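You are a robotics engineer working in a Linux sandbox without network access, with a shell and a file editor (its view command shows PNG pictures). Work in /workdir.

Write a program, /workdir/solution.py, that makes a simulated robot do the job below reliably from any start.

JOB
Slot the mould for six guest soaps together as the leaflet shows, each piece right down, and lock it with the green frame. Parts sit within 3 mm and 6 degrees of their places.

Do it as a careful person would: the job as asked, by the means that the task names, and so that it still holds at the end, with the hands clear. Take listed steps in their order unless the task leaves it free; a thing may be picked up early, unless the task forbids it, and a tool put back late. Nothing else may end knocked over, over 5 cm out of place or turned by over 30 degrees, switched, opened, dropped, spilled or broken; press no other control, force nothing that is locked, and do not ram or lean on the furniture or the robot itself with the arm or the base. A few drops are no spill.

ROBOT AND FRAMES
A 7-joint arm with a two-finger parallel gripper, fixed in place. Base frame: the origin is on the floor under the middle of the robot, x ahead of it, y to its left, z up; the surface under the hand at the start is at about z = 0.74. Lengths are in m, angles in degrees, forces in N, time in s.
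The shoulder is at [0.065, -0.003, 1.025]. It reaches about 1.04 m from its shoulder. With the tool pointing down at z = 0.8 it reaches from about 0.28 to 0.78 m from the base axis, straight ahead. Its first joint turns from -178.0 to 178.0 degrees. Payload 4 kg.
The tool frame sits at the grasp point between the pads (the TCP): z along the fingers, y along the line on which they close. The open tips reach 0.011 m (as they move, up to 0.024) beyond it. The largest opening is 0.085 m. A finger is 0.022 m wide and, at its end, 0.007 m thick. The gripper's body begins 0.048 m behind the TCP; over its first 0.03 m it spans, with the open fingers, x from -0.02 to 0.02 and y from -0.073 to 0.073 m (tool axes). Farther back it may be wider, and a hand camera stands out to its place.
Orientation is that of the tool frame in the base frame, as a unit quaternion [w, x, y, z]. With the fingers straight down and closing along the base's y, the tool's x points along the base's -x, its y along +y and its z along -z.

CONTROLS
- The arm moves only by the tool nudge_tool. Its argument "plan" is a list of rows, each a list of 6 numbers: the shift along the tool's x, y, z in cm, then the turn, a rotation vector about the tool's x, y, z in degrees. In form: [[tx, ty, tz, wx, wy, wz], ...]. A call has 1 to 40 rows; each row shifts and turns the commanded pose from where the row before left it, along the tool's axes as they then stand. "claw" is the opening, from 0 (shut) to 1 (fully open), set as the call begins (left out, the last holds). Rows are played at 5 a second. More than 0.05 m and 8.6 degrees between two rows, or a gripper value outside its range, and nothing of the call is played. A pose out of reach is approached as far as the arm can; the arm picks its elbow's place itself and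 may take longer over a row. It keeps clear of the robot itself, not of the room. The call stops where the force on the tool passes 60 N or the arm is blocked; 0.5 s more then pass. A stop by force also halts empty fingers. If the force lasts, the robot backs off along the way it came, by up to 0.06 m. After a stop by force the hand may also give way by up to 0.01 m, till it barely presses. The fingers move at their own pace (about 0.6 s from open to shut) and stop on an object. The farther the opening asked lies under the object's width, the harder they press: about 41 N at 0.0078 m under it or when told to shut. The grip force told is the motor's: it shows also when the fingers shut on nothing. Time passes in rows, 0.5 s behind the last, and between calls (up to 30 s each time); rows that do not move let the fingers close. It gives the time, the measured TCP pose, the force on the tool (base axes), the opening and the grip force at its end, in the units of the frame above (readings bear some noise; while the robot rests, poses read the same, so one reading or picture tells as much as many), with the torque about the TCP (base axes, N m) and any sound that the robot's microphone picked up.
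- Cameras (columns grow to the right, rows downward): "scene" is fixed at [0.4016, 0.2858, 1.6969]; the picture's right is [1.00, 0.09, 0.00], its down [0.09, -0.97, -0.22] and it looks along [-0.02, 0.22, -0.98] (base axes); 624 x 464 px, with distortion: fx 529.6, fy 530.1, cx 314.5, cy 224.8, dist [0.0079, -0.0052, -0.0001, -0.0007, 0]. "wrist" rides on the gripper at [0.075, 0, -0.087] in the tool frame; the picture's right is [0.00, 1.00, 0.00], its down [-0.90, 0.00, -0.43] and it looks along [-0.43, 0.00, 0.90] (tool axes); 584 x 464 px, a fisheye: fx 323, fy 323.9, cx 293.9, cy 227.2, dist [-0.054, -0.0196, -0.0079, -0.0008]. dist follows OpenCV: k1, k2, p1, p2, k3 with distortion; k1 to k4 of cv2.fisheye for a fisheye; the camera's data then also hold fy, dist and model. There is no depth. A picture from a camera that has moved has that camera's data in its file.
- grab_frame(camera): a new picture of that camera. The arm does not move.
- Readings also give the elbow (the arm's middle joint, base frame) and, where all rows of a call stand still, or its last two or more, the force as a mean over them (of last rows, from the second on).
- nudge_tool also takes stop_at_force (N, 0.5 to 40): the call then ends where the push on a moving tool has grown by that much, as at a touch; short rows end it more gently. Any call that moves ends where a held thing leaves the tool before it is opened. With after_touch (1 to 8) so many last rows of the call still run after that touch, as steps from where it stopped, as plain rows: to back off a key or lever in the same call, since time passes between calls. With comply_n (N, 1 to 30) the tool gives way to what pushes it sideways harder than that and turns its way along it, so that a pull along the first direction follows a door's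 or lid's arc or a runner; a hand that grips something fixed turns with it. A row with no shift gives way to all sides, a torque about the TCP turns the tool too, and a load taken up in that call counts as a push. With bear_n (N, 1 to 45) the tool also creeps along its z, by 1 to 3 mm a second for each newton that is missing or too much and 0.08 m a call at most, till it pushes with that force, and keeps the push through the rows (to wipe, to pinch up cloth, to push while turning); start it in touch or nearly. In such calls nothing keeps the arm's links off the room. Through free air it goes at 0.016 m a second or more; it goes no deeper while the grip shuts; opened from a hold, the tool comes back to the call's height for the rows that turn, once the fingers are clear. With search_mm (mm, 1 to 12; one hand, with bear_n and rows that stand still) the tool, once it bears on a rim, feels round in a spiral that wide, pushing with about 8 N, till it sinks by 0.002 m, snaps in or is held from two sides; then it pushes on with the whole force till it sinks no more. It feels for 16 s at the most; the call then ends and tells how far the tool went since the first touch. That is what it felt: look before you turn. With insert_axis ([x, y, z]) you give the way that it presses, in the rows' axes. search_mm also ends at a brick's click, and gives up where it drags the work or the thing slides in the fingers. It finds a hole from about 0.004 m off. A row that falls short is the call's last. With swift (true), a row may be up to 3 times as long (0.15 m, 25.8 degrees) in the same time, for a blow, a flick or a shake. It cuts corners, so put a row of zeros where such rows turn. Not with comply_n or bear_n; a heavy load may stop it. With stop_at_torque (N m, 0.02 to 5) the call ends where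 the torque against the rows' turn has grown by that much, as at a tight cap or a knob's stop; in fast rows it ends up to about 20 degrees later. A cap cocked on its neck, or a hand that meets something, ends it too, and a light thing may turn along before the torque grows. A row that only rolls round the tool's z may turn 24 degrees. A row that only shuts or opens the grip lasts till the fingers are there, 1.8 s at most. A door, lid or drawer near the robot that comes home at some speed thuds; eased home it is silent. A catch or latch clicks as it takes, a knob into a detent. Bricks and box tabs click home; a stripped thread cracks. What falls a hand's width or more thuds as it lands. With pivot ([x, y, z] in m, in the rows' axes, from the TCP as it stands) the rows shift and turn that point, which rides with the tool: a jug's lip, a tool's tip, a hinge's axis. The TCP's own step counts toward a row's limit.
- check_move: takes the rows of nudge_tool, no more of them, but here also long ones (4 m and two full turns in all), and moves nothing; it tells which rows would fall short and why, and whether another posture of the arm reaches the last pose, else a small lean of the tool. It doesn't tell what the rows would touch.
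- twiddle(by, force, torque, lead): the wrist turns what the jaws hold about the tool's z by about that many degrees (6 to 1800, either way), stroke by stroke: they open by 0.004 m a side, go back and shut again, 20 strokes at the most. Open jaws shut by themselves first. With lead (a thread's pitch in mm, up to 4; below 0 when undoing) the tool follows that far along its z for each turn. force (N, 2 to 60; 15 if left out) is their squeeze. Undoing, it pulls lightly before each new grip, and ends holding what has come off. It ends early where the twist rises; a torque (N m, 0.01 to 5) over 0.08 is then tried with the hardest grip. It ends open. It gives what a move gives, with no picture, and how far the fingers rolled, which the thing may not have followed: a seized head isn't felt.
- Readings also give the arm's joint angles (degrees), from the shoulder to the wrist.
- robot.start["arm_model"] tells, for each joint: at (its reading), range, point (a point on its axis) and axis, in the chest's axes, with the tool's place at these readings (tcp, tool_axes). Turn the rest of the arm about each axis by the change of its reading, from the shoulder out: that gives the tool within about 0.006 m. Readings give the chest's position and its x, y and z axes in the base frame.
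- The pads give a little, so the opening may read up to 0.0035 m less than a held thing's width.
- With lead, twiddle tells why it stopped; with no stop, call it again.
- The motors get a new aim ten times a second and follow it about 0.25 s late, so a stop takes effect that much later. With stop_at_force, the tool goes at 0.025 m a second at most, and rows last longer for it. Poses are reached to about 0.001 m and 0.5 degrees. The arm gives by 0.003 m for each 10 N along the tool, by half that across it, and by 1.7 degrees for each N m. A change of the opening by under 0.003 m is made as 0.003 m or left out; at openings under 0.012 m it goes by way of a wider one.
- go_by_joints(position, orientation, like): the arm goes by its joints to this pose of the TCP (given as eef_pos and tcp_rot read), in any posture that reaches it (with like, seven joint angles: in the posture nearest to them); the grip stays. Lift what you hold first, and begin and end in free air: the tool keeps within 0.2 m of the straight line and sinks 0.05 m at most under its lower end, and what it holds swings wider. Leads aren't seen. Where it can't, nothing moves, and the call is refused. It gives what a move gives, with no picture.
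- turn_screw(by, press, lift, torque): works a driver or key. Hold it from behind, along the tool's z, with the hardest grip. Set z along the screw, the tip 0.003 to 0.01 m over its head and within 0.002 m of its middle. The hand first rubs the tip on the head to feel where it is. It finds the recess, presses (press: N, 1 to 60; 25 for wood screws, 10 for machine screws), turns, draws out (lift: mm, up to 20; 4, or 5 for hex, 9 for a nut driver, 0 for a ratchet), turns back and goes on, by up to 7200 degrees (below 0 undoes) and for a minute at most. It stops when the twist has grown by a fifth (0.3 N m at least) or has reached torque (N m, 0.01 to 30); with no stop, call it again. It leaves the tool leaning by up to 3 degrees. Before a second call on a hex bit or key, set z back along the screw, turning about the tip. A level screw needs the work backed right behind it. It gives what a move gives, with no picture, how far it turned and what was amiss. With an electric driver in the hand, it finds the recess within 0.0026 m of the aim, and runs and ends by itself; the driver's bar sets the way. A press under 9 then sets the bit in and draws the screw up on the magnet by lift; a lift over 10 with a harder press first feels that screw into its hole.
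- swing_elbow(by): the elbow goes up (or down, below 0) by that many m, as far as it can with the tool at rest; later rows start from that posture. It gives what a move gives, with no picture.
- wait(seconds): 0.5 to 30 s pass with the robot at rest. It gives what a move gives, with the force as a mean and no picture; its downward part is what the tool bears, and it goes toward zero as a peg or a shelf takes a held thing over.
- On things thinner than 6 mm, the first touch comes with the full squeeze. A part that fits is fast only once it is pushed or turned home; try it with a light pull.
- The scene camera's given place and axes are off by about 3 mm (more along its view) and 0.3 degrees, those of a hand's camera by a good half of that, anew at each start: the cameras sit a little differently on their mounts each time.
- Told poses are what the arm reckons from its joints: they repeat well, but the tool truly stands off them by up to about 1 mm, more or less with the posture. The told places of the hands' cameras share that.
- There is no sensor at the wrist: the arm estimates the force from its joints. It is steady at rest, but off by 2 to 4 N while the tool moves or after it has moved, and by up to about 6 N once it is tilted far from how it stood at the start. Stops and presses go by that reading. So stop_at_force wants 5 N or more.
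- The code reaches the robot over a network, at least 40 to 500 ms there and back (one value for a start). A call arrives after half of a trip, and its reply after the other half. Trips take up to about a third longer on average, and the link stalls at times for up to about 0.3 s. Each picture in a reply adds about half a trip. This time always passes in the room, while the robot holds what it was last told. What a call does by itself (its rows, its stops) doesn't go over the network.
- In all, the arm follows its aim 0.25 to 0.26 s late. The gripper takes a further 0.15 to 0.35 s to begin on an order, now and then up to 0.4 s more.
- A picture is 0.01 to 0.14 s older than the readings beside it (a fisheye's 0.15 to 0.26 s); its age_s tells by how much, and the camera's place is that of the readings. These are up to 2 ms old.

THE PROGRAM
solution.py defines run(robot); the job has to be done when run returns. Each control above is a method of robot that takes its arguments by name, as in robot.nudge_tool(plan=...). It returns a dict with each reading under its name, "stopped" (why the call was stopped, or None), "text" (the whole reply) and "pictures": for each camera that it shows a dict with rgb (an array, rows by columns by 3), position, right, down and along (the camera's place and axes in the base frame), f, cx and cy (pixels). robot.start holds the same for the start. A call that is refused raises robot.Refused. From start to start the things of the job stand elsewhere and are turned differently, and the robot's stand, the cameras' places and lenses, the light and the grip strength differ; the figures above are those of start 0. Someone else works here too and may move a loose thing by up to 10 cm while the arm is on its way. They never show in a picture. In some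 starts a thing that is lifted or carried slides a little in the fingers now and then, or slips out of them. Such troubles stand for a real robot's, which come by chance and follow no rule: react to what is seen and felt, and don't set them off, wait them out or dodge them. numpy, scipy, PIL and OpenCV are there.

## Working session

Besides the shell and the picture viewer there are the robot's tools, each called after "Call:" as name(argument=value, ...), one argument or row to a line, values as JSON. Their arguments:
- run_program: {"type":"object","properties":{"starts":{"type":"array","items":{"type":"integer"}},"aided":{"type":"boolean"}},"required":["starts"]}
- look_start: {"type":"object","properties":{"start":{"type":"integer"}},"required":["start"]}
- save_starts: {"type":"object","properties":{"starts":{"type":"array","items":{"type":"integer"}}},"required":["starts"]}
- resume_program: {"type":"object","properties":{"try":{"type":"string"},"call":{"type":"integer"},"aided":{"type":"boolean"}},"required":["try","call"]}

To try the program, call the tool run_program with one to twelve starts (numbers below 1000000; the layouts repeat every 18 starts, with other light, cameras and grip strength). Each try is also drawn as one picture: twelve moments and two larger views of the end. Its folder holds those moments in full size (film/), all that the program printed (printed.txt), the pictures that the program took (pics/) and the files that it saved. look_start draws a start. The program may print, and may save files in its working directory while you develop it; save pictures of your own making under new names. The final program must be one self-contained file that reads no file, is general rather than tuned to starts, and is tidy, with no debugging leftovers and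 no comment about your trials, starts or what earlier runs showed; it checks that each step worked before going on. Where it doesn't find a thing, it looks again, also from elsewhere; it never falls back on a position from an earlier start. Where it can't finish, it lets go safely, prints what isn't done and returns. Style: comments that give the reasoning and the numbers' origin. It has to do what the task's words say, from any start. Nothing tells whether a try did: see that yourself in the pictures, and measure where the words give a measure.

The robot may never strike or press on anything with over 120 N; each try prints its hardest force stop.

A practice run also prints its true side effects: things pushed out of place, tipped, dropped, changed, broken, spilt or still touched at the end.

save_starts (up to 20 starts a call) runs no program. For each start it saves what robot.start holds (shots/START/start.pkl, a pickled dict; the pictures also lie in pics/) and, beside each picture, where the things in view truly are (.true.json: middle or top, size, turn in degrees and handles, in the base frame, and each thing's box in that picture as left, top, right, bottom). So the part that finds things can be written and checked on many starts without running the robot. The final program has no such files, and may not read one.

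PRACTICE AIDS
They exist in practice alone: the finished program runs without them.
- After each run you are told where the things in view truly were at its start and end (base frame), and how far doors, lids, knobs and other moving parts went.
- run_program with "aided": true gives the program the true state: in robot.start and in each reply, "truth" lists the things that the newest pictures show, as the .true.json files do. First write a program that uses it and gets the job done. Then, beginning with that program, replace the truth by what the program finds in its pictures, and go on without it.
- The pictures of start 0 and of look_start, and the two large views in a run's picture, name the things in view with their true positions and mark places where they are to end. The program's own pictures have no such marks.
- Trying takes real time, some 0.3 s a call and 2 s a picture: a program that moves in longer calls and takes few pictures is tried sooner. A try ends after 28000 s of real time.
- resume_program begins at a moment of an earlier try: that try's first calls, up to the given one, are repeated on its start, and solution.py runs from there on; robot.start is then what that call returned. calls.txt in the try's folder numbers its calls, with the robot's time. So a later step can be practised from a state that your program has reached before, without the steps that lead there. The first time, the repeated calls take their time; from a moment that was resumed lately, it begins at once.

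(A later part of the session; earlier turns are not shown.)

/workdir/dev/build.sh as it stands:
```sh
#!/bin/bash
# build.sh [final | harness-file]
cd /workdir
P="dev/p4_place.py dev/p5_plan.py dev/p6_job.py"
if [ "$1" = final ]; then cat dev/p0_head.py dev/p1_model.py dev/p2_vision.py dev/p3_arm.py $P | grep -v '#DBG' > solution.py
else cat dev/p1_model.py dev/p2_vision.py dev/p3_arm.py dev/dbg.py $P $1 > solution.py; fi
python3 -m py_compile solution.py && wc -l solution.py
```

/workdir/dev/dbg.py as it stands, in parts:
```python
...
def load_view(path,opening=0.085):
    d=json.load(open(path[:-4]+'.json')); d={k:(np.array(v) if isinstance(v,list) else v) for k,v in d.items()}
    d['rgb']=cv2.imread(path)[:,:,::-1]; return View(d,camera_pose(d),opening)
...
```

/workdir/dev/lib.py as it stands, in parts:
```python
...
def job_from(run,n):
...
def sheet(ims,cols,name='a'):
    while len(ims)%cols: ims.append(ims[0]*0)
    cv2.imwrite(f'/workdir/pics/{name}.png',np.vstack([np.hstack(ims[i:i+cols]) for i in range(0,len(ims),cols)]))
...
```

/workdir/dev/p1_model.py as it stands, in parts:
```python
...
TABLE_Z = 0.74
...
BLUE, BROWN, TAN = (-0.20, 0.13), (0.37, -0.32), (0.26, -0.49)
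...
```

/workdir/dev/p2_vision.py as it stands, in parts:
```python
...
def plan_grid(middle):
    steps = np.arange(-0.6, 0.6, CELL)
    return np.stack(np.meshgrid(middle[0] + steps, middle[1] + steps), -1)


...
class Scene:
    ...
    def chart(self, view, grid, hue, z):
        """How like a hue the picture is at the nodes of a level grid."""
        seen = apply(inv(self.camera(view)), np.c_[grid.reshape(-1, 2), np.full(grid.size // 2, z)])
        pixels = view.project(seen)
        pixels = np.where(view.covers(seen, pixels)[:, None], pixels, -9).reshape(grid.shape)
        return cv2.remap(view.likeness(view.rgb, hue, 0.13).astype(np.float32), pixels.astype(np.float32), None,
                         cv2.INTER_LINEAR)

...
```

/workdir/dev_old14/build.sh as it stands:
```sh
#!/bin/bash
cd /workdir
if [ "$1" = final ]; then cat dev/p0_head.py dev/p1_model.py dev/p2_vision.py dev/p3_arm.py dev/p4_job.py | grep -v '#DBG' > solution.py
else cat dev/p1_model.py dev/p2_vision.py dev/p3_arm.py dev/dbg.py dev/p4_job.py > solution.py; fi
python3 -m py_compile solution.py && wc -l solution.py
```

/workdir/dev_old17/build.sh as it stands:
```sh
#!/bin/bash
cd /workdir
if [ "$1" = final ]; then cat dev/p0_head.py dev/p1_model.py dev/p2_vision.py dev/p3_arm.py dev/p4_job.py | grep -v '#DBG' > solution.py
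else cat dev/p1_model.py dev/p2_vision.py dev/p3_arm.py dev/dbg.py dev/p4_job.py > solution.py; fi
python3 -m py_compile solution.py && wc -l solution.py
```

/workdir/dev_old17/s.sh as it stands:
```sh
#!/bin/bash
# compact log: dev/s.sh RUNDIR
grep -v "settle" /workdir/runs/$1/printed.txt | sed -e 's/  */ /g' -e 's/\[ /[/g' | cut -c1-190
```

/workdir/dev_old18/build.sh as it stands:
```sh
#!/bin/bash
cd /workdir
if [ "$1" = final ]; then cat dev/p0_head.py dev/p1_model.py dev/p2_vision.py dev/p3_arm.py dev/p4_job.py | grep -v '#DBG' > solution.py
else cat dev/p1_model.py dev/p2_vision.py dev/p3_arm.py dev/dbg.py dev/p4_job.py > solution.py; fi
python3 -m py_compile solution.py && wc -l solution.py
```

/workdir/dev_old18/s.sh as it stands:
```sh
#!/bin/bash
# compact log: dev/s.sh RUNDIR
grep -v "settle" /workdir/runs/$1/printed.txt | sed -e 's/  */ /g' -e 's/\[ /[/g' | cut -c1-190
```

```bash
cd /workdir; cat dev/dbg.py dev/h_common.py dev/h1.py dev/lib.py dev/s.sh dev/v.py; nproc
```

```text
import json,pickle,glob,os
np.set_printoptions(suppress=True,precision=2,linewidth=160)
def mmdeg(v): return np.r_[v[:3]*1e3,np.degrees(v[3:])]
def load_view(path,opening=0.085):
    d=json.load(open(path[:-4]+'.json')); d={k:(np.array(v) if isinstance(v,list) else v) for k,v in d.items()}
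    d['rgb']=cv2.imread(path)[:,:,::-1]; return View(d,camera_pose(d),opening)
def overlay(sc,view,k=2):
    vis=cv2.resize((view.rgb[:,:,::-1]*255).astype('u1'),None,fx=k,fy=k,interpolation=cv2.INTER_CUBIC)
    for o in sc.outlines(view,sc.camera(view),sc.bodies):
        off,c=view.nearest_edges(o,2)
        for a,f,cc,w in zip(o.pixels,off,c,o.weight):
            col=(255,80,0) if w<0.15 else (0,255,255) if cc<.5 else (0,255,0) if abs(f)<0.7 else (0,0,255)
            cv2.circle(vis,tuple(np.round(((a+0.5)*k-0.5)*8).astype(int)),8,col,-1,cv2.LINE_AA,3)
    return vis
def say(*a): print(*a)
SNAP=[0]
def snap(job,view,tag):
    SNAP[0]+=1
    d=dict(lens={k:v for k,v in view.lens.items()},opening=view.opening,told=view.told,mount=job.scene.mount,tag=tag,truth=getattr(view,'truth',None),
           bodies=[(b.shape.name,b.world(np.eye(4)) if b.held() else b.local,None if b.parent is None else 'hand' if b.held() else job.scene.bodies.index(b.parent)) for b in job.scene.bodies])
    d['lens']['rgb']=cv2.imencode('.png',np.asarray(view.lens['rgb']))[1].tobytes()
    pickle.dump(d,open('snap%03d.pkl'%SNAP[0],'wb')); print('      [snap %d]'%SNAP[0],end=' ')
def unsnap(path):
    d=pickle.load(open(path,'rb')); d['lens']['rgb']=cv2.imdecode(np.frombuffer(d['lens']['rgb'],'u1'),1)
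    sc=Scene(); sc.mount=d['mount']; sh={s.name:s for s in (BASE,SIDE,END,SHORT,LONG,FRAME,LONG_RACK,SHORT_RACK)}
    sc.bodies=[Body(sh[n],l) for n,l,p in d['bodies']]
    for b,(n,l,p) in zip(sc.bodies,d['bodies']): b.parent=None if p is None else HAND if p=='hand' else sc.bodies[p]
    v=View(d['lens'],d['told'] if 'told' in d else camera_pose(d['lens']),d['opening'])
    if 'seat' in d: v.tool=v.told@inv(d['seat'])
    return sc,v
LANDED=False
NAMES={'base':'mould base','side':'mould side','end':'mould end','frame':'clamping frame'}
def vs_truth(job,piece,view):
    t=getattr(view,'truth',None)
    if not t: return ''
    W=piece.world(view.tool); c=apply(W,(piece.shape.low+piece.shape.high)/2)
    ts=[x for x in t if x['name']==NAMES.get(piece.shape.name,piece.shape.name)]
    if not ts: return 'T:none'
    x=min(ts,key=lambda x:np.linalg.norm(np.array(x['centre'])-c))
    return 'T:%s tilt %s'%(np.round(W[:3,:3].T@(np.array(x['centre'])-c)*1e3,1),x.get('tilt'))

def describe(p):
    W=p.world(); return 'at %s low %.1f x^ %.2f y^ %.2f z^ %.2f'%(apply(W,p.shape.middle).round(3).tolist(),(p.shape.lowest(W)-TABLE_Z)*1e3,W[2,0],W[2,1],W[2,2])


def fling(job, piece, seat, share, rng):
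    """test only: let the piece go on its way to the seat"""
    arm = job.arm
    goal = job.base.local @ seat @ inv(job.in_hand)
    here = arm.aim
    way = goal[:2, 3] - here[:2, 3]
    turn = wrap(heading(goal) - heading(here)) * min(share, 1)
    T = pose(*(here[:2, 3] + way * min(share, 1) - here[:2, 3])) @ pose(*here[:2, 3]) @ pose(yaw=turn) @ pose(*-here[:2, 3]) @ here
    z = TRAVEL_Z if share <= 1 else goal[2, 3] + FITS[piece.shape].rims[0] + 0.03
    u = np.r_[way / np.linalg.norm(way), 0] * (share <= 1)
    arm.travel(pose(*-u * 0.045) @ raised(T, z - T[2, 3]))
    arm.holding = False
    arm.move(pose(*u * 0.09) @ arm.aim, step=0.03, claw=0.35)
    arm.grip(0)
    say("#### FLUNG", piece.shape.name, "share %.2f" % share, arm.reading["clock"])

def run(robot):
    job = Job(robot)
    rng = np.random.default_rng(int(abs(robot.start["eef_pos"][0] * 1e4 + robot.start["pictures"]["scene"]["f"] * 10)))
    job.prepare()
    kinds = [SIDE, END, SHORT, LONG]
    rng.shuffle(kinds)
    for shape in kinds:
        try:
            piece, hold, seat = job.plan(shape)
            if job.pick(piece, hold):
                fling(job, piece, seat, rng.uniform(0.15, 0.8), rng)
                job.unhand()
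            for _ in range(9):
                if not (job.missing or job.strays): break
                try: job.step()
                except Dropped:
                    say("DROPPED"); job.unhand()
            say("#### RESULT", shape.name, "ok" if not (job.missing or job.strays) else "NOT", job.arm.reading["clock"])
        except Unfinished as e:
            say("#### RESULT", shape.name, "unfinished", e)
        job.missing, job.strays = [], []
        if job.held is not None: job.withdraw(); job.held = None
import sys,time
for f in ('p1_model','p2_vision','p3_arm','dbg','p4_place','p5_plan','p6_job'): exec(compile(open(f'/workdir/dev/{f}.py').read(),f,'exec'))
class R:
    Refused=Exception
def world(n):
    r=R(); r.start=pickle.load(open(f'/workdir/shots/{n}/start.pkl','rb')); j=Job(r)
    T=json.load(open(glob.glob(f'/workdir/shots/{n}/pics/*scene.true.json')[0]))
    T=T if isinstance(T,list) else T['things']
    g=lambda name:[t for t in T if t['name']==name]
    b=g('mould base')[0]; j.base.local=pose(*b['centre'][:2],.74,b['yaw'])
    f=g('clamping frame')[0]; j.frame.local=pose(*f['centre'][:2],.74,f['yaw'])
    l=np.array(g('long divider')[0]['centre'][:2]); ss=sorted([np.array(t['centre'][:2]) for t in g('mould side')],key=lambda c:np.linalg.norm(c-l))
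    d=l-ss[0]; yaw=np.degrees(np.arctan2(d[1],d[0]))-90
    j.racks[0].local=pose(*l,.74,yaw)@pose(y=-.044)
    e=np.mean([t['centre'][:2] for t in g('mould end')],0); s=np.mean([t['centre'][:2] for t in g('short divider')],0); d=s-e
    j.racks[1].local=pose(*(e+s)/2,.74,np.degrees(np.arctan2(d[1],d[0]))-90)
    for p in j.pieces[:-1]: p.local,p.parent=p.world(),None
    j.homes={p:p.local for p in j.pieces}
    return j,r,T
def seat_up_to(j,k):
    """seat the first k pieces in leaflet order"""
    todo=sorted(j.pieces,key=lambda p:ORDER.index(p.shape))
    for p in todo[:k]:
        s=j.free_seats(p.shape)[0][0]; j.seats[p]=s; p.local,p.parent=s,j.base
    return todo[k] if k<8 else None
def snapfile(run,n): return (glob.glob(f'/workdir/runs/{run}/snap{n:03d}.pkl')+glob.glob(f'/workdir/runs/{run}/*/snap{n:03d}.pkl'))[0]
def job_from(run,n):
    sc,v=unsnap(snapfile(run,n)); j,_,_=world(int(run.split('start')[1])%18)
    j.scene=sc; b=sc.bodies; j.base=b[0]; j.racks=b[1:3]; old=j.pieces; j.pieces=b[3:]; j.frame=next((p for p in b if p.shape is FRAME),None)
    j.homes={p:next(o.local for o in old if o.shape is p.shape) for p in j.pieces}
    for p in j.pieces:
        if p.parent is j.base:
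            cands=[s@pose(yaw=a) for k,ss in STEPS if k is p.shape for s in ss for a in (0,180)]
            j.seats[p]=min(cands,key=lambda s:np.linalg.norm(gap(s,p.local)*[1,1,1,.1,.1,.1]))
        if p.parent is HAND: j.held=p
    return j,v
def sheet(ims,cols,name='a'):
    while len(ims)%cols: ims.append(ims[0]*0)
    cv2.imwrite(f'/workdir/pics/{name}.png',np.vstack([np.hstack(ims[i:i+cols]) for i in range(0,len(ims),cols)]))
def evid(t):
    e=t.evidence; return cv2.resize(np.uint8(np.dstack([np.clip(-e,0,1)*120,np.clip(e,0,1)*255,np.clip(e,0,1)*255])),None,fx=2,fy=2,interpolation=0)
#!/bin/bash
# s.sh RUN [pattern] : compact log
sed -e 's/ *\[snap \([0-9]*\)\]/ #\1/g' /workdir/runs/$1/printed.txt | grep -E "${2:-.}" | cut -c1-${W:-190}
import sys
for f in ('p1_model','p2_vision','dbg'): exec(open(f'/workdir/dev/{f}.py').read())
run=glob.glob('/workdir/runs/'+(sys.argv[1] if '_' in sys.argv[1] else '%03d_*'%int(sys.argv[1])))[0]
k=float(sys.argv[2]); ims=[]
crop=[int(c) for c in os.environ.get('CROP','0,584,0,464').split(',')]
for n in sys.argv[3:]:
    raw=n.endswith('r'); n=int(n.rstrip('r'))
    sc,v=unsnap((glob.glob(f'{run}/snap{n:03d}.pkl')+glob.glob(f'{run}/*/snap{n:03d}.pkl'))[0])
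    if raw: sc.bodies=[]
    im=overlay(sc,v,k)[int(crop[2]*k):int(crop[3]*k),int(crop[0]*k):int(crop[1]*k)]
    ims.append(cv2.putText(im.copy(),str(n),(5,25),0,.8,(255,255,255),2))
c=int(os.environ.get('COLS',len(ims)))
while len(ims)%c: ims.append(ims[0]*0)
cv2.imwrite('/workdir/pics/a.png',np.vstack([np.hstack(ims[i:i+c]) for i in range(0,len(ims),c)]))
2
```

```bash
cd /workdir; dev/build.sh
```

```text
1841 solution.py
```

Call:
run_program(
  starts=[26,30],
)

```text
start 26: the program ran to its end; ended at 546 s after 382 calls; force stops 0; side effects: none; picture: runs/021_start26/film.png
truly, at the start (base frame, m): mould base middle [0.507, 0.486, 0.748], turned -130.0 degrees; mould side middle [0.218, 0.616, 0.773], turned -135.0 degrees; mould side middle [0.249, 0.585, 0.773], turned -135.0 degrees; mould end middle [0.485, 0.263, 0.769], turned -45.0 degrees; mould end middle [0.571, 0.349, 0.769], turned -45.0 degrees; short divider middle [0.518, 0.231, 0.769], turned -45.0 degrees; short divider middle [0.604, 0.317, 0.769], turned -45.0 degrees; long divider middle [0.282, 0.552, 0.77], turned 45.0 degrees; clamping frame middle [0.333, 0.357, 0.757], turned -38.0 degrees; new wick middle [0.014, 0.707, 0.756], turned -45.0 degrees
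truly, at the end (base frame, m): mould base middle [0.479, 0.456, 0.748], turned -129.0 degrees; mould side middle [0.518, 0.426, 0.775], turned 51.0 degrees; mould side middle [0.441, 0.488, 0.775], turned -129.0 degrees; mould end middle [0.423, 0.387, 0.779], turned 51.0 degrees; mould end middle [0.535, 0.526, 0.779], turned 51.0 degrees; short divider middle [0.497, 0.48, 0.779], turned 51.0 degrees; short divider middle [0.461, 0.434, 0.779], turned 51.0 degrees; long divider middle [0.479, 0.457, 0.779], turned 52.0 degrees; clamping frame middle [0.48, 0.457, 0.81], turned -129.0 degrees; leaflet middle [0.659, 0.678, 0.873], turned -45.0 degrees
ider 2 [0, 0, 0] [0. 0. 0.]
   held 0.88 [ 0.13  0.02  0.11 -0.   -0.15  0.05] 
   settle base match 0.86 moved [-0.43  0.2   0.42 -0.03  0.02 -0.06]
      [snap 88]       seen x [-0.34 -0.11] y [-1.24  0.83] z [18.65 18.52] F [0.3, 0.2, 0.5] drift [ 0.3   0.07  2.26 -0.91]
HOME long divider
   held 0.99 [-0.    0.   -0.17  0.   -0.02  0.11] 
   settle base match 0.89 moved [ 0.12 -0.1  -0.2  -0.01  0.   -0.01]
      [snap 89]       seen x [-0.61 -0.45] y [-0.31 -1.05] z [0.38 0.22] F [0.6, -0.9, 2.2] drift [ 0.15  0.03  2.45 -0.67]
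   settle base match 0.89 moved [-0.18 -0.48  0.03  0.03 -0.07  0.1 ]
      [snap 90] CHECK long divider [ 0.65 -1.02  0.15 -0.79  0.02  1.16] 
AUDIT [0.94 0.96 0.88 0.99 0.92 0.86 1.  ] lean [ 0.44 -0.02]
      [snap 91]       [snap 92] == frame cost 1.1 clock 500.6
   settle frame match 0.89 moved [ 0.02  0.13  0.06 -0.1  -0.16  0.11]
      [snap 93]    width 0.0101 28.4 [1.1, -0.2, 0.8]
   held 0.80 0.79 [-0.24  0.09  0.52 -0.04  0.23 -0.07] w 0.0097  
   settle base match 0.85 moved [-0.05 -0.09  0.02  0.11  0.07  0.09]
      [snap 94]       seen x [0.95 0.95] y [-0.5  -0.76] z [33.75 33.07] F [-0.1, -0.6, -0.7] drift [-0.09 -0.09 -0.58 -0.03]
   held 0.83 [-0.23  0.05  0.48 -0.1   0.23 -0.07] 
   settle base match 0.83 moved [ 0.27 -0.27 -0.18 -0.06 -0.03 -0.1 ]
      [snap 95]       seen x [1.39 1.53] y [-0.73 -0.91] z [13.77 21.24] F [0.7, -1.0, -0.6] drift [-0.12 -0.12 -0.39 -0.41]
PECK frame 0 [0, 0] [1.2 0.  0. ]
   held 0.83 [-0.21  0.06  0.37 -0.16  0.24 -0.06] 
   settle base match 0.82 moved [-0.06  0.16 -0.08  0.08  0.   -0.01]
      [snap 96]       seen x [0.68 0.89] y [0.17 0.02] z [ 4.83 13.87] F [-0.1, -0.5, -0.4] drift [-0.1  -0.1  -0.19 -0.37]
PECK frame 1 [0, 0] [-1.2  0.   0. ]
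   held 0.74 [-0.26  0.    0.84 -0.25 -0.04 -0.08] 
   settle base match 0.88 moved [ 0.46 -0.09  0.1  -0.04 -0.02 -0.15]
      [snap 97]       seen x [-0.65 -0.65] y [ 0.17 -0.03] z [4.62 4.78] F [1.0, -1.1, 0.3] drift [-0.31 -0.31 -0.26 -0.65]
HOME frame
   held 0.81 [-0.21  0.02  0.81 -0.28 -0.21 -0.06] 
   settle base match 0.80 moved [-0.52  0.03  0.13  0.    0.03  0.15]
      [snap 98]       seen x [-0.8 -0.8] y [-0.15  0.3 ] z [-0.67 -0.23] F [0.7, -0.8, 3.5] drift [-0.47 -0.47 -0.26 -0.64]
   settle base match 0.93 moved [ 0.44 -0.3   0.03 -0.    0.01  0.07]
      [snap 99] CHECK frame [-1.04  0.16 -0.25  0.09  0.06 -0.09] 
AUDIT [0.96 0.87 0.92 0.66 0.97 0.91 1.   0.84] lean [ 0.22 -0.02]
      [snap 100]       [snap 101]

start 30: the program ran to its end; ended at 960 s after 490 calls; force stops 0; side effects: none; picture: runs/021_start30/film.png
truly, at the start (base frame, m): mould base middle [0.591, 0.465, 0.748], turned -144.0 degrees; mould side middle [0.36, 0.546, 0.773], turned -135.0 degrees; mould side middle [0.391, 0.514, 0.773], turned -135.0 degrees; mould end middle [0.626, 0.192, 0.769], turned -45.0 degrees; mould end middle [0.713, 0.279, 0.769], turned -45.0 degrees; short divider middle [0.659, 0.16, 0.769], turned -45.0 degrees; short divider middle [0.745, 0.246, 0.769], turned -45.0 degrees; long divider middle [0.424, 0.482, 0.77], turned 45.0 degrees; clamping frame middle [0.482, 0.27, 0.757], turned -42.0 degrees; new wick middle [0.156, 0.636, 0.756], turned -45.0 degrees; scrap tray middle [0.304, 0.7, 0.751], turned -45.0 degrees
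truly, at the end (base frame, m): mould base middle [0.528, 0.412, 0.748], turned -143.0 degrees; mould side middle [0.558, 0.373, 0.775], turned 37.0 degrees; mould side middle [0.499, 0.452, 0.775], turned -143.0 degrees; mould end middle [0.457, 0.359, 0.779], turned 37.0 degrees; mould end middle [0.599, 0.466, 0.779], turned 37.0 degrees; short divider middle [0.505, 0.395, 0.779], turned 37.0 degrees; short divider middle [0.551, 0.43, 0.779], turned 37.0 degrees; long divider middle [0.528, 0.413, 0.779], turned 37.0 degrees; clamping frame middle [0.528, 0.413, 0.81], turned 37.0 degrees; leaflet middle [0.73, 0.69, 0.873], turned -45.0 degrees; scrap tray middle [0.304, 0.701, 0.751], turned -45.0 degrees
 [ 0.15 -0.13  0.09 -0.01  0.02  0.04]
      [snap 106]       seen x [-0.12  0.47] y [ 0.51 -0.04] z [18.36 18.78] F [-0.2, 0.7, 0.8] drift [ 0.14 -0.44  1.15  0.25]
HOME long divider
   held 0.94 [ 0.04  0.13 -0.54  0.   -0.09  0.16] 
   settle base match 0.87 moved [-0.13  0.05  0.06  0.   -0.05  0.08]
      [snap 107]       seen x [-0.19  0.61] y [-0.12  0.62] z [0.05 0.08] F [-0.4, 0.6, 5.3] drift [ 0.23 -0.57  0.76  0.45]
   settle base match 0.90 moved [-0.19  0.29 -0.12 -0.02 -0.02 -0.13]
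      [snap 108] CHECK long divider [-0.97 -0.67  0.23 -0.3   0.09 -0.03] 
AUDIT [0.89 0.93 0.92 0.71 0.94 0.97 0.95] lean [0.11 0.22]
      [snap 109]       [snap 110] == frame cost 0.8 clock 896.3
   settle frame match 0.91 moved [ 0.25 -0.6   0.02  0.05 -0.12 -0.08]
      [snap 111]    width 0.0096 34.5 [0.3, 0.7, 1.4]
   held 0.84 0.84 [ 0.    0.08 -0.4   0.06  0.49  0.21] w 0.0096  
   settle base match 0.76 moved [ 0.32  0.02  0.7   0.05 -0.    0.02]
      [snap 112]       seen x [0.32 0.32] y [-0.38  0.23] z [34.08 34.18] F [1.9, 0.2, 0.4] drift [-0.48 -0.48 -0.69 -0.1 ]
   held 0.78 [ 0.09  0.08 -0.49  0.08  0.53  0.27] 
   settle base match 0.83 moved [ 0.09 -0.08  0.01  0.02 -0.03 -0.03]
      [snap 113]       seen x [1.45 1.62] y [0.15 0.87] z [14.24 22.48] F [0.6, 0.1, 0.0] drift [-0.49 -0.49 -0.57  0.05]
PECK frame 0 [0, 0] [1.2 0.  0. ]
   held 0.81 [ 0.12  0.09 -0.58  0.11  0.6   0.3 ] 
   side refit 0.56 [-0.32  0.33  0.    0.33 -0.02 -0.  ]
   settle base match 0.84 moved [-0.26  0.39 -0.05 -0.01 -0.02 -0.08]
      [snap 114]       seen x [1.29 1.46] y [0.   0.95] z [ 5.4  13.48] F [0.8, 0.3, 0.2] drift [-0.62 -0.62 -0.32 -0.02]
PECK frame 1 [0, 0] [-1.2  0.   0. ]
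   held 0.82 [ 0.19  0.08 -0.66  0.17  0.6   0.28] 
   settle base match 0.86 moved [-0.01 -0.24 -0.06  0.    0.02  0.18]
      [snap 115]       seen x [-0.81 -0.81] y [-0.37 -0.08] z [5.23 5.4 ] F [0.3, -0.6, 0.3] drift [-0.62 -0.62 -0.62  0.38]
HOME frame
   held 0.80 [ 0.13  0.1  -0.45  0.18  0.36  0.16] 
   side refit 0.54 [-0.12  0.93  0.06  1.3  -0.04  0.15]
   settle base match 0.78 moved [-0.02  0.33  0.03 -0.04  0.   -0.07]
      [snap 116]       seen x [-0.04 -0.04] y [-0.48 -0.48] z [0.44 1.09] F [0.6, 0.4, 3.4] drift [-0.67 -0.67 -0.69 -0.02]
   settle base match 0.88 moved [ 0.19 -0.07 -0.06  0.03  0.01  0.1 ]
      [snap 117] CHECK frame [ 0.53  0.67 -0.02  0.16 -0.04 -0.19] 
AUDIT [0.82 0.98 0.97 0.58 0.97 0.82 0.97 0.88] lean [0.32 0.19]
      [snap 118]       [snap 119]
```

View /workdir/runs/021_start30/film.png

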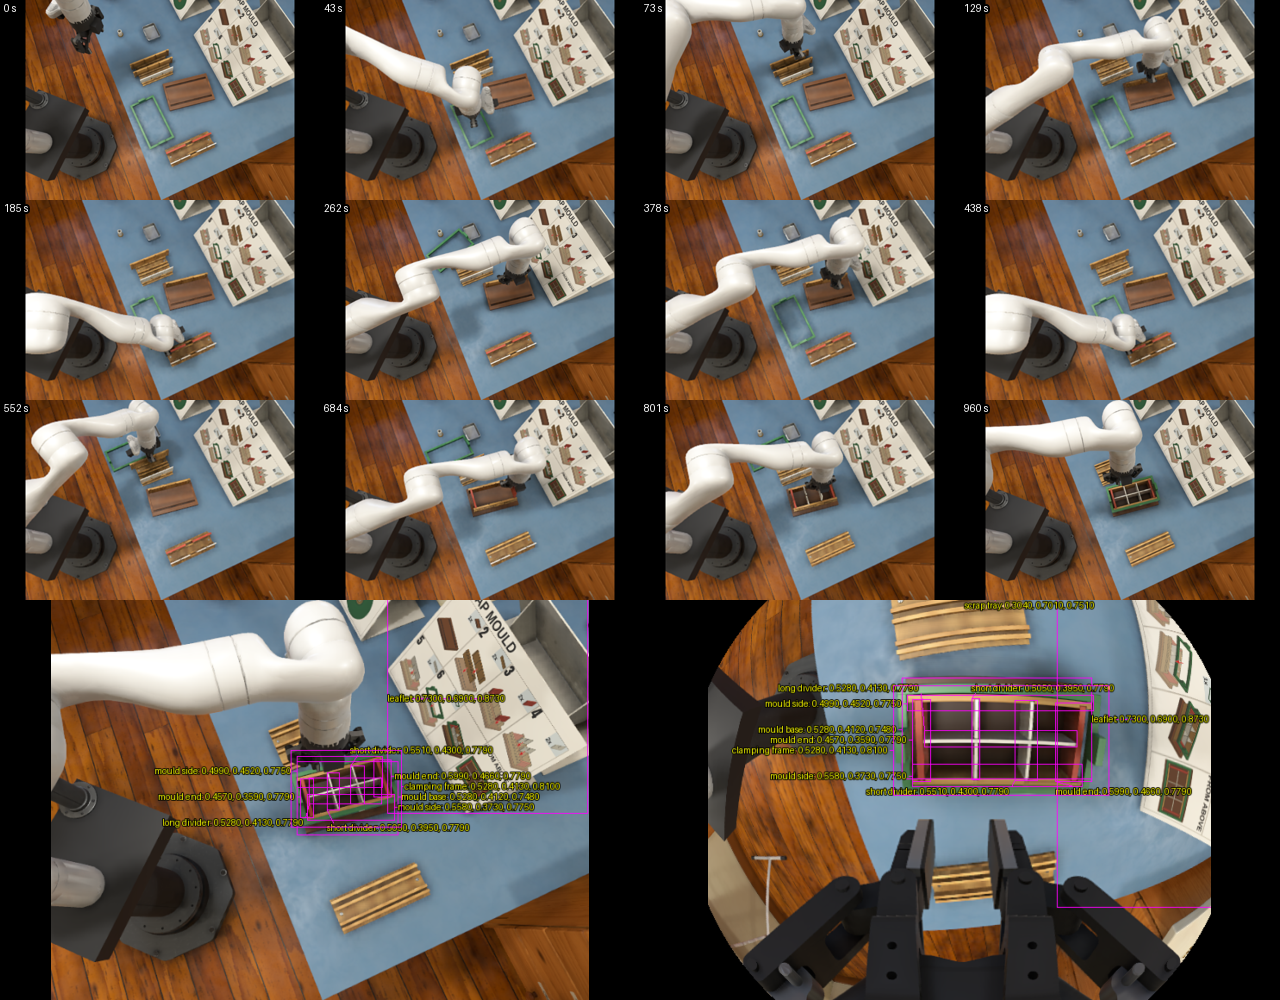

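```bash
cd /workdir; cp solution.py /tmp/solution_021.py; for r in 021_start26 021_start30; do echo $r; dev/s.sh $r '==|FAILED|BRING|RESCUE|RECOV|LOSE|SLID|DROP|MOVED|STAND|TAKE|PUT|stopped|SOUND|mount|set down|CHECK|Not done|TOOLDIFF|refused'; done
```

```text
021_start26
 #2 mount [ 1.69 -0.15 -1.38 -0.05  0.09  0.02] [np.float64(0.98), np.float64(0.98), np.float64(0.99)]
 #7 == side cost 0.5 clock 55.7
   held 0.81 0.80 [ 0.1   0.14  2.9   0.   -0.12  0.06] w 0.0127  SLID
 #14 CHECK side [ 0.37 -0.44  0.12 -0.39 -0.03 -0.02] 
 #15 #16 BRING NEAR [-30.46 -33.12] room to frame -0.008
RESCUE frame opening 26 cost 0.0 tilt 0 to [0.322, 0.337, 0.74] up 1.00 clock 116.1
 #20    set down 0 0 [-0.05  0.37 -0.   -0.03 -0.05 -0.07] 0.0 [0.4, 1.1, 0.2]
LOSE frame
 #21 #22 #23 RECOVERED frame stock
 #25 #26 #27 BRING NEAR [-30.47 -33.12] room to frame 0.013
 #29 == side cost 4.4 clock 204.8
   held 0.80 0.80 [-0.17 -0.02  3.92 -0.02 -0.01  0.01] w 0.0127  SLID
   FAILED True 0.2
 #40 CHECK side [-0.17 -0.61  0.53 -0.5   0.1  -0.14] 
 #41 #42 == end cost 0.9 clock 265.7
 #50 CHECK end [ 0.27 -0.46  0.29 -0.5  -0.73  0.12] 
 #51 #52 == end cost 10.3 clock 310.2
 #60 CHECK end [ 0.06 -1.08 -0.36 -1.73  0.32  0.33] 
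 #61 #62 == short divider cost 0.9 clock 357.6
 #70 CHECK short divider [ 1.01  0.53  0.25  0.4  -0.38 -0.65] 
 #71 #72 == short divider cost 0.9 clock 405.4
 #80 CHECK short divider [-0.14  0.02  0.2  -0.52 -0.3   0.03] 
 #81 #82 == long divider cost 0.4 clock 453.1
 #90 CHECK long divider [ 0.65 -1.02  0.15 -0.79  0.02  1.16] 
 #91 #92 == frame cost 1.1 clock 500.6
 #99 CHECK frame [-1.04  0.16 -0.25  0.09  0.06 -0.09] 
021_start30
 #2 mount [-0.03  1.28  0.78 -0.08  0.09  0.04] [np.float64(0.98), np.float64(1.0), np.float64(0.99)]
 #7 == side cost 0.1 clock 83.2
 #14 CHECK side [-0.23 -0.59  0.6  -0.63  0.14 -0.06] 
 #15 #16 BRING NEAR [-67.44 -59.59] room to frame -0.053
RESCUE frame opening 26 cost 0.0 tilt 0 to [0.242, 0.562, 0.74] up 1.00 clock 165.1
 #20    set down 0 0 [-0.24 -0.79 -1.09  1.15  0.45  0.14] 1.1 [-0.4, -1.7, 4.3]
LOSE frame
 #21 #22 #23 RECOVERED frame stray
RESCUE frame opening 26 cost 0.0 tilt 6 to [0.485, 0.274, 0.74] up 1.00 clock 288.9
 #31    set down 0 0 [ 0.19 -0.62 -0.07 -0.17  0.3  -0.13] 0.1 [0.6, -0.7, 0.6]
LOSE frame
 #32 #33 #34 RECOVERED frame stock
 #36 #37 #38 BRING NEAR [-67.45 -59.59] room to frame -0.058
RESCUE frame opening 26 cost 0.0 tilt 0 to [0.243, 0.553, 0.74] up 1.00 clock 416.4
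 #42    set down 0 0 [-0.05  0.23 -0.25  0.    0.11 -0.14] 0.3 [-0.4, 0.2, 3.5]
LOSE frame
 #43 #44 #45 RECOVERED frame stock
 #47 #48 #49 BRING NEAR [-67.46 -59.58] room to frame 0.155
 #51 == side cost 72.9 clock 535.0
 #58 CHECK side [-0.01 -0.33  0.41 -0.38 -0.13 -0.23] 
 #59 #60 == end cost 0.8 clock 594.6
 #68 CHECK end [-1.03  0.24  0.59 -0.42  0.98  0.27] 
 #69 #70 == end cost 28.2 clock 653.7
 #78 CHECK end [ 0.65 -0.12  0.26 -0.07 -0.15  0.24] 
 #79 #80 == short divider cost 0.8 clock 713.2
 #88 CHECK short divider [-0.93  0.14 -0.01 -0.38  0.37 -0.05] 
 #89 #90 == short divider cost 5.9 clock 773.6
 #98 CHECK short divider [-1.17  0.03  0.45  0.02  0.36 -0.41] 
 #99 #100 == long divider cost 0.1 clock 834.0
 #108 CHECK long divider [-0.97 -0.67  0.23 -0.3   0.09 -0.03] 
 #109 #110 == frame cost 0.8 clock 896.3
 #117 CHECK frame [ 0.53  0.67 -0.02  0.16 -0.04 -0.19] 
```

```bash
cd /workdir; COLS=3 python3 dev/v.py 021_start30 0.9 20 22r 23 42 44r 45; grep -n "make out\|sweep\|shelves\|grasps" runs/021_start30/printed.txt | cut -c1-220; cat runs/021_start30/calls.txt | awk 'NR<5'; ls runs/021_start30 | head; ls -la --time-style=full-iso runs/021_start30 | awk '{print $7,$9}' | sed -n '1,200p' | awk 'NR%8==0'
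```

```text
2:   sweep base 0.82 [0.6  0.48] 36
6:   sweep frame 0.42 [0.49 0.28] 138
8:      [snap 3]    sweep rack of the long parts 0.20 [0.7  0.26] -138
9:   sweep rack of the long parts 0.18 [0.4  0.56] 48
10:   sweep rack of the long parts 0.30 [0.4  0.52] -138
15:      [snap 5]    sweep rack of the short parts 0.40 [0.69 0.23] -138
46:   grasps [0. 0. 0. 1. 1. 1. 1. 1. 1. 2. 2. 2. 2. 2. 2. 3. 3. 3. 3.]
57:   make out frame [0.96 0.75 0.96 0.75] at [0.243, 0.563, 0.768] low -0.6 x^ 0.10 y^ 0.00 z^ 0.99 
61:      [snap 25]       [snap 26]       [snap 27]    grasps [0. 0. 0. 0. 1. 1. 1. 1. 1. 1. 1. 1. 2. 2. 2. 2. 2. 2. 2. 2.]
72:   make out frame [1.01 0.73 1.01 0.73] at [0.486, 0.275, 0.757] low -0.8 x^ -0.00 y^ 0.00 z^ 1.00 
77:   grasps [0. 0. 0. 1. 1. 1. 1. 1. 1. 2. 2. 2. 2. 2. 2. 3. 3. 3. 3.]
88:   make out frame [0.91 0.71 0.91 0.71] at [0.242, 0.553, 0.757] low -0.5 x^ -0.00 y^ 0.00 z^ 1.00 
1 2.1 s go_by_joints
2 4.1 s nudge_tool
3 5.5 s wait
4 6.0 s grab_frame
calls.txt
film
film.png
pics
printed.txt
snap001.pkl
snap002.pkl
snap003.pkl
snap004.pkl
snap005.pkl
17:54:30.649453554 printed.txt
16:55:59.811503170 snap008.pkl
16:58:45.166290531 snap016.pkl
17:04:34.194832834 snap024.pkl
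17:09:53.509859772 snap032.pkl
17:13:23.544327427 snap040.pkl
17:18:29.289962517 snap048.pkl
17:23:33.858403801 snap056.pkl
17:26:56.237665738 snap064.pkl
17:30:37.141792390 snap072.pkl
17:34:04.020609473 snap080.pkl
17:40:08.949204063 snap088.pkl
17:44:21.778792006 snap096.pkl
17:47:52.584902987 snap104.pkl
17:51:58.175582914 snap112.pkl
16:51:23.837085902 solution.py
```

View /workdir/pics/a.png

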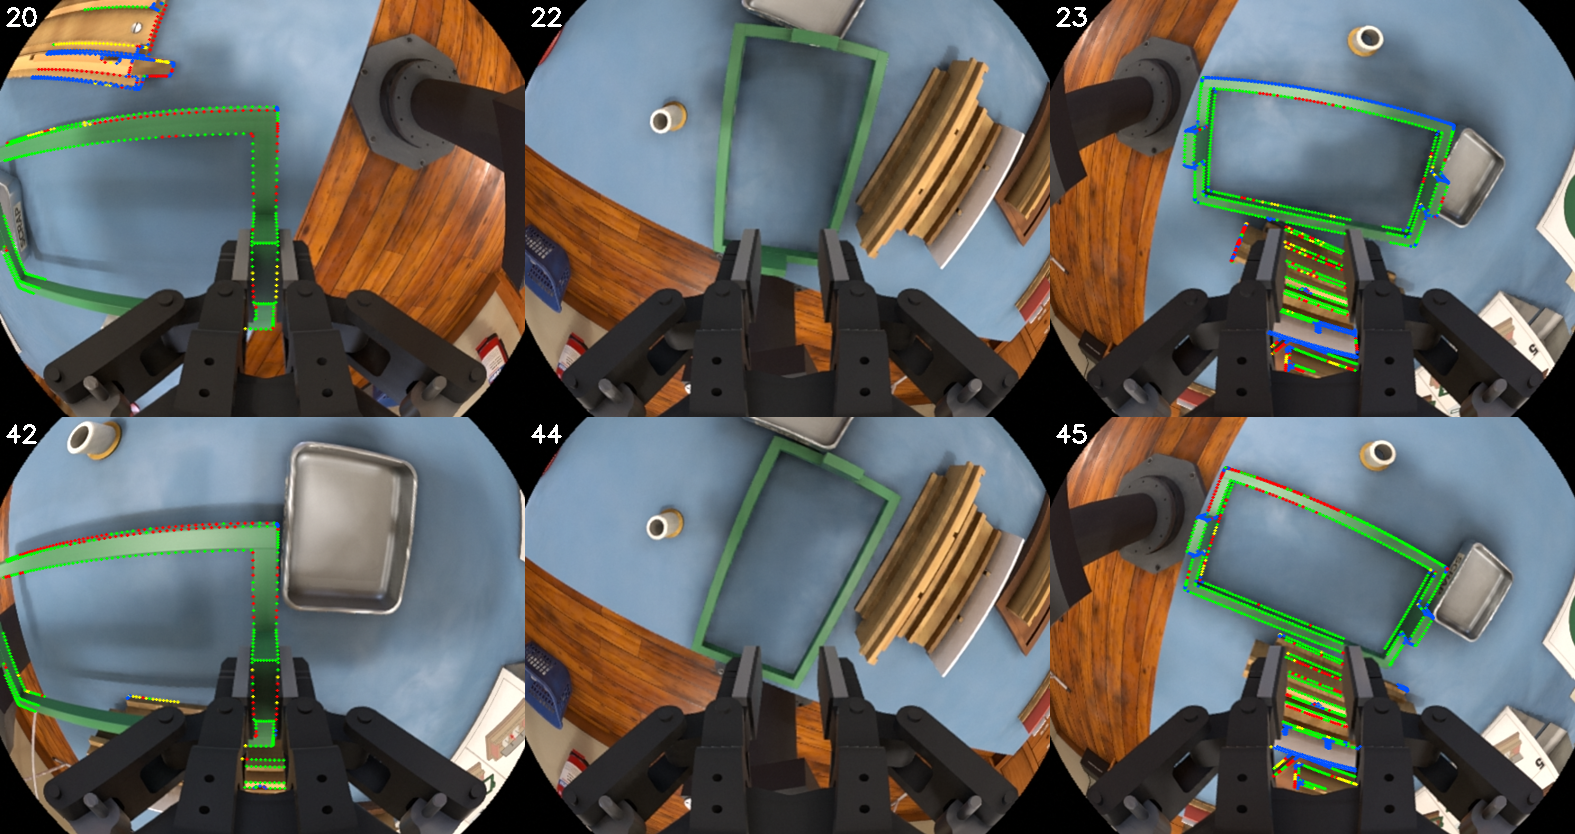

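```bash
cd /workdir; ls runs/021_start30/pics | head -70 | tr '\n' ' '; sed -n 60,100p runs/021_start30/calls.txt | tr '\n' ';'; cat dev/t14.py
```

```text
000_scene.json 000_scene.png 000_wrist.json 000_wrist.png 005_scene.json 005_scene.png 009_wrist.json 009_wrist.png 013_wrist.json 013_wrist.png 017_wrist.json 017_wrist.png 021_wrist.json 021_wrist.png 023_scene.json 023_scene.png 027_wrist.json 027_wrist.png 029_scene.json 029_scene.png 033_scene.json 033_scene.png 035_wrist.json 035_wrist.png 039_wrist.json 039_wrist.png 041_wrist.json 041_wrist.png 044_scene.json 044_scene.png 048_wrist.json 048_wrist.png 050_wrist.json 050_wrist.png 054_wrist.json 054_wrist.png 063_wrist.json 063_wrist.png 067_wrist.json 067_wrist.png 070_wrist.json 070_wrist.png 075_wrist.json 075_wrist.png 080_wrist.json 080_wrist.png 085_wrist.json 085_wrist.png 088_wrist.json 088_wrist.png 091_scene.json 091_scene.png 094_scene.json 094_scene.png 096_wrist.json 096_wrist.png 100_scene.json 100_scene.png 102_wrist.json 102_wrist.png 105_scene.json 105_scene.png 107_wrist.json 107_wrist.png 113_wrist.json 113_wrist.png 117_wrist.json 117_wrist.png 123_wrist.json 123_wrist.png 60 118.7 s grab_frame;61 120.5 s nudge_tool;62 122.3 s nudge_tool;63 123.7 s wait;64 124.2 s grab_frame;65 127.1 s nudge_tool;66 128.9 s nudge_tool;67 130.4 s wait;68 130.8 s grab_frame;69 133.3 s nudge_tool;70 134.8 s wait;71 135.2 s grab_frame;72 139.1 s wait;73 139.5 s grab_frame;74 144.8 s nudge_tool;75 146.2 s wait;76 146.7 s grab_frame;77 148.4 s wait;78 148.9 s grab_frame;79 153.8 s nudge_tool;80 155.3 s wait;81 155.8 s grab_frame;82 157.5 s wait;83 157.9 s grab_frame;84 161.5 s nudge_tool;85 162.9 s wait;86 163.4 s grab_frame;87 165.1 s wait;88 165.6 s grab_frame;89 168.1 s nudge_tool;90 171.3 s go_by_joints;91 174.5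 s nudge_tool;92 175.9 s wait;93 176.4 s grab_frame;94 178.2 s nudge_tool;95 181.1 s nudge_tool;96 182.6 s wait;97 183.1 s grab_frame;98 184.7 s nudge_tool;99 186.4 s nudge_tool;100 189.4 s nudge_tool;exec(open('/workdir/dev/lib.py').read())
from multiprocessing import Pool
say=lambda *a:None
def one(n):
    out='%2d'%n
    for k,up in ((0,1),(1,1),(1,-1),(2,1),(3,1),(4,1),(6,1)):
        j,r,T=world(n); p=seat_up_to(j,k); t=time.process_time()
        p.local=pose(.3,.1,.74)@lying(p.shape,up)
        sh=j.shelves(p); out+=' | %s %2d %2.0f %2.0fs'%(p.shape.name[:2],len(sh),(p.shape.lowest(sh[0])-.74)*1e3 if sh else 0,time.process_time()-t)
    return out
if __name__=='__main__':
    for o in Pool(os.cpu_count()).imap(one,[int(a) for a in sys.argv[1:]]): print(o,flush=True)
```

```bash
cd /workdir; cat > dev/t18.py <<'EOF'
exec(open('/workdir/dev/lib.py').read())
run='021_start30'
j,v=job_from(run,16)
names=['091_scene','094_scene','096_wrist','100_scene','102_wrist','105_scene','107_wrist']
views=[load_view(f'/workdir/runs/{run}/pics/{n}.png',0.026) for n in names]
grid=plan_grid(j.base.local[:2,3])
ch=[j.scene.chart(v,grid,BLUE,TABLE_Z) for v in views]
ims=[cv2.cvtColor(np.uint8(c*255),cv2.COLOR_GRAY2BGR) for c in ch+[np.max(ch,0)]]
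ims=[im[::-1] for im in ims]
sheet(ims,4)
sheet([np.uint8(v.rgb[:464,:584,::-1]*255) for v in views],4,'b')
EOF
python3 dev/t18.py
```

```text
(no output)
```

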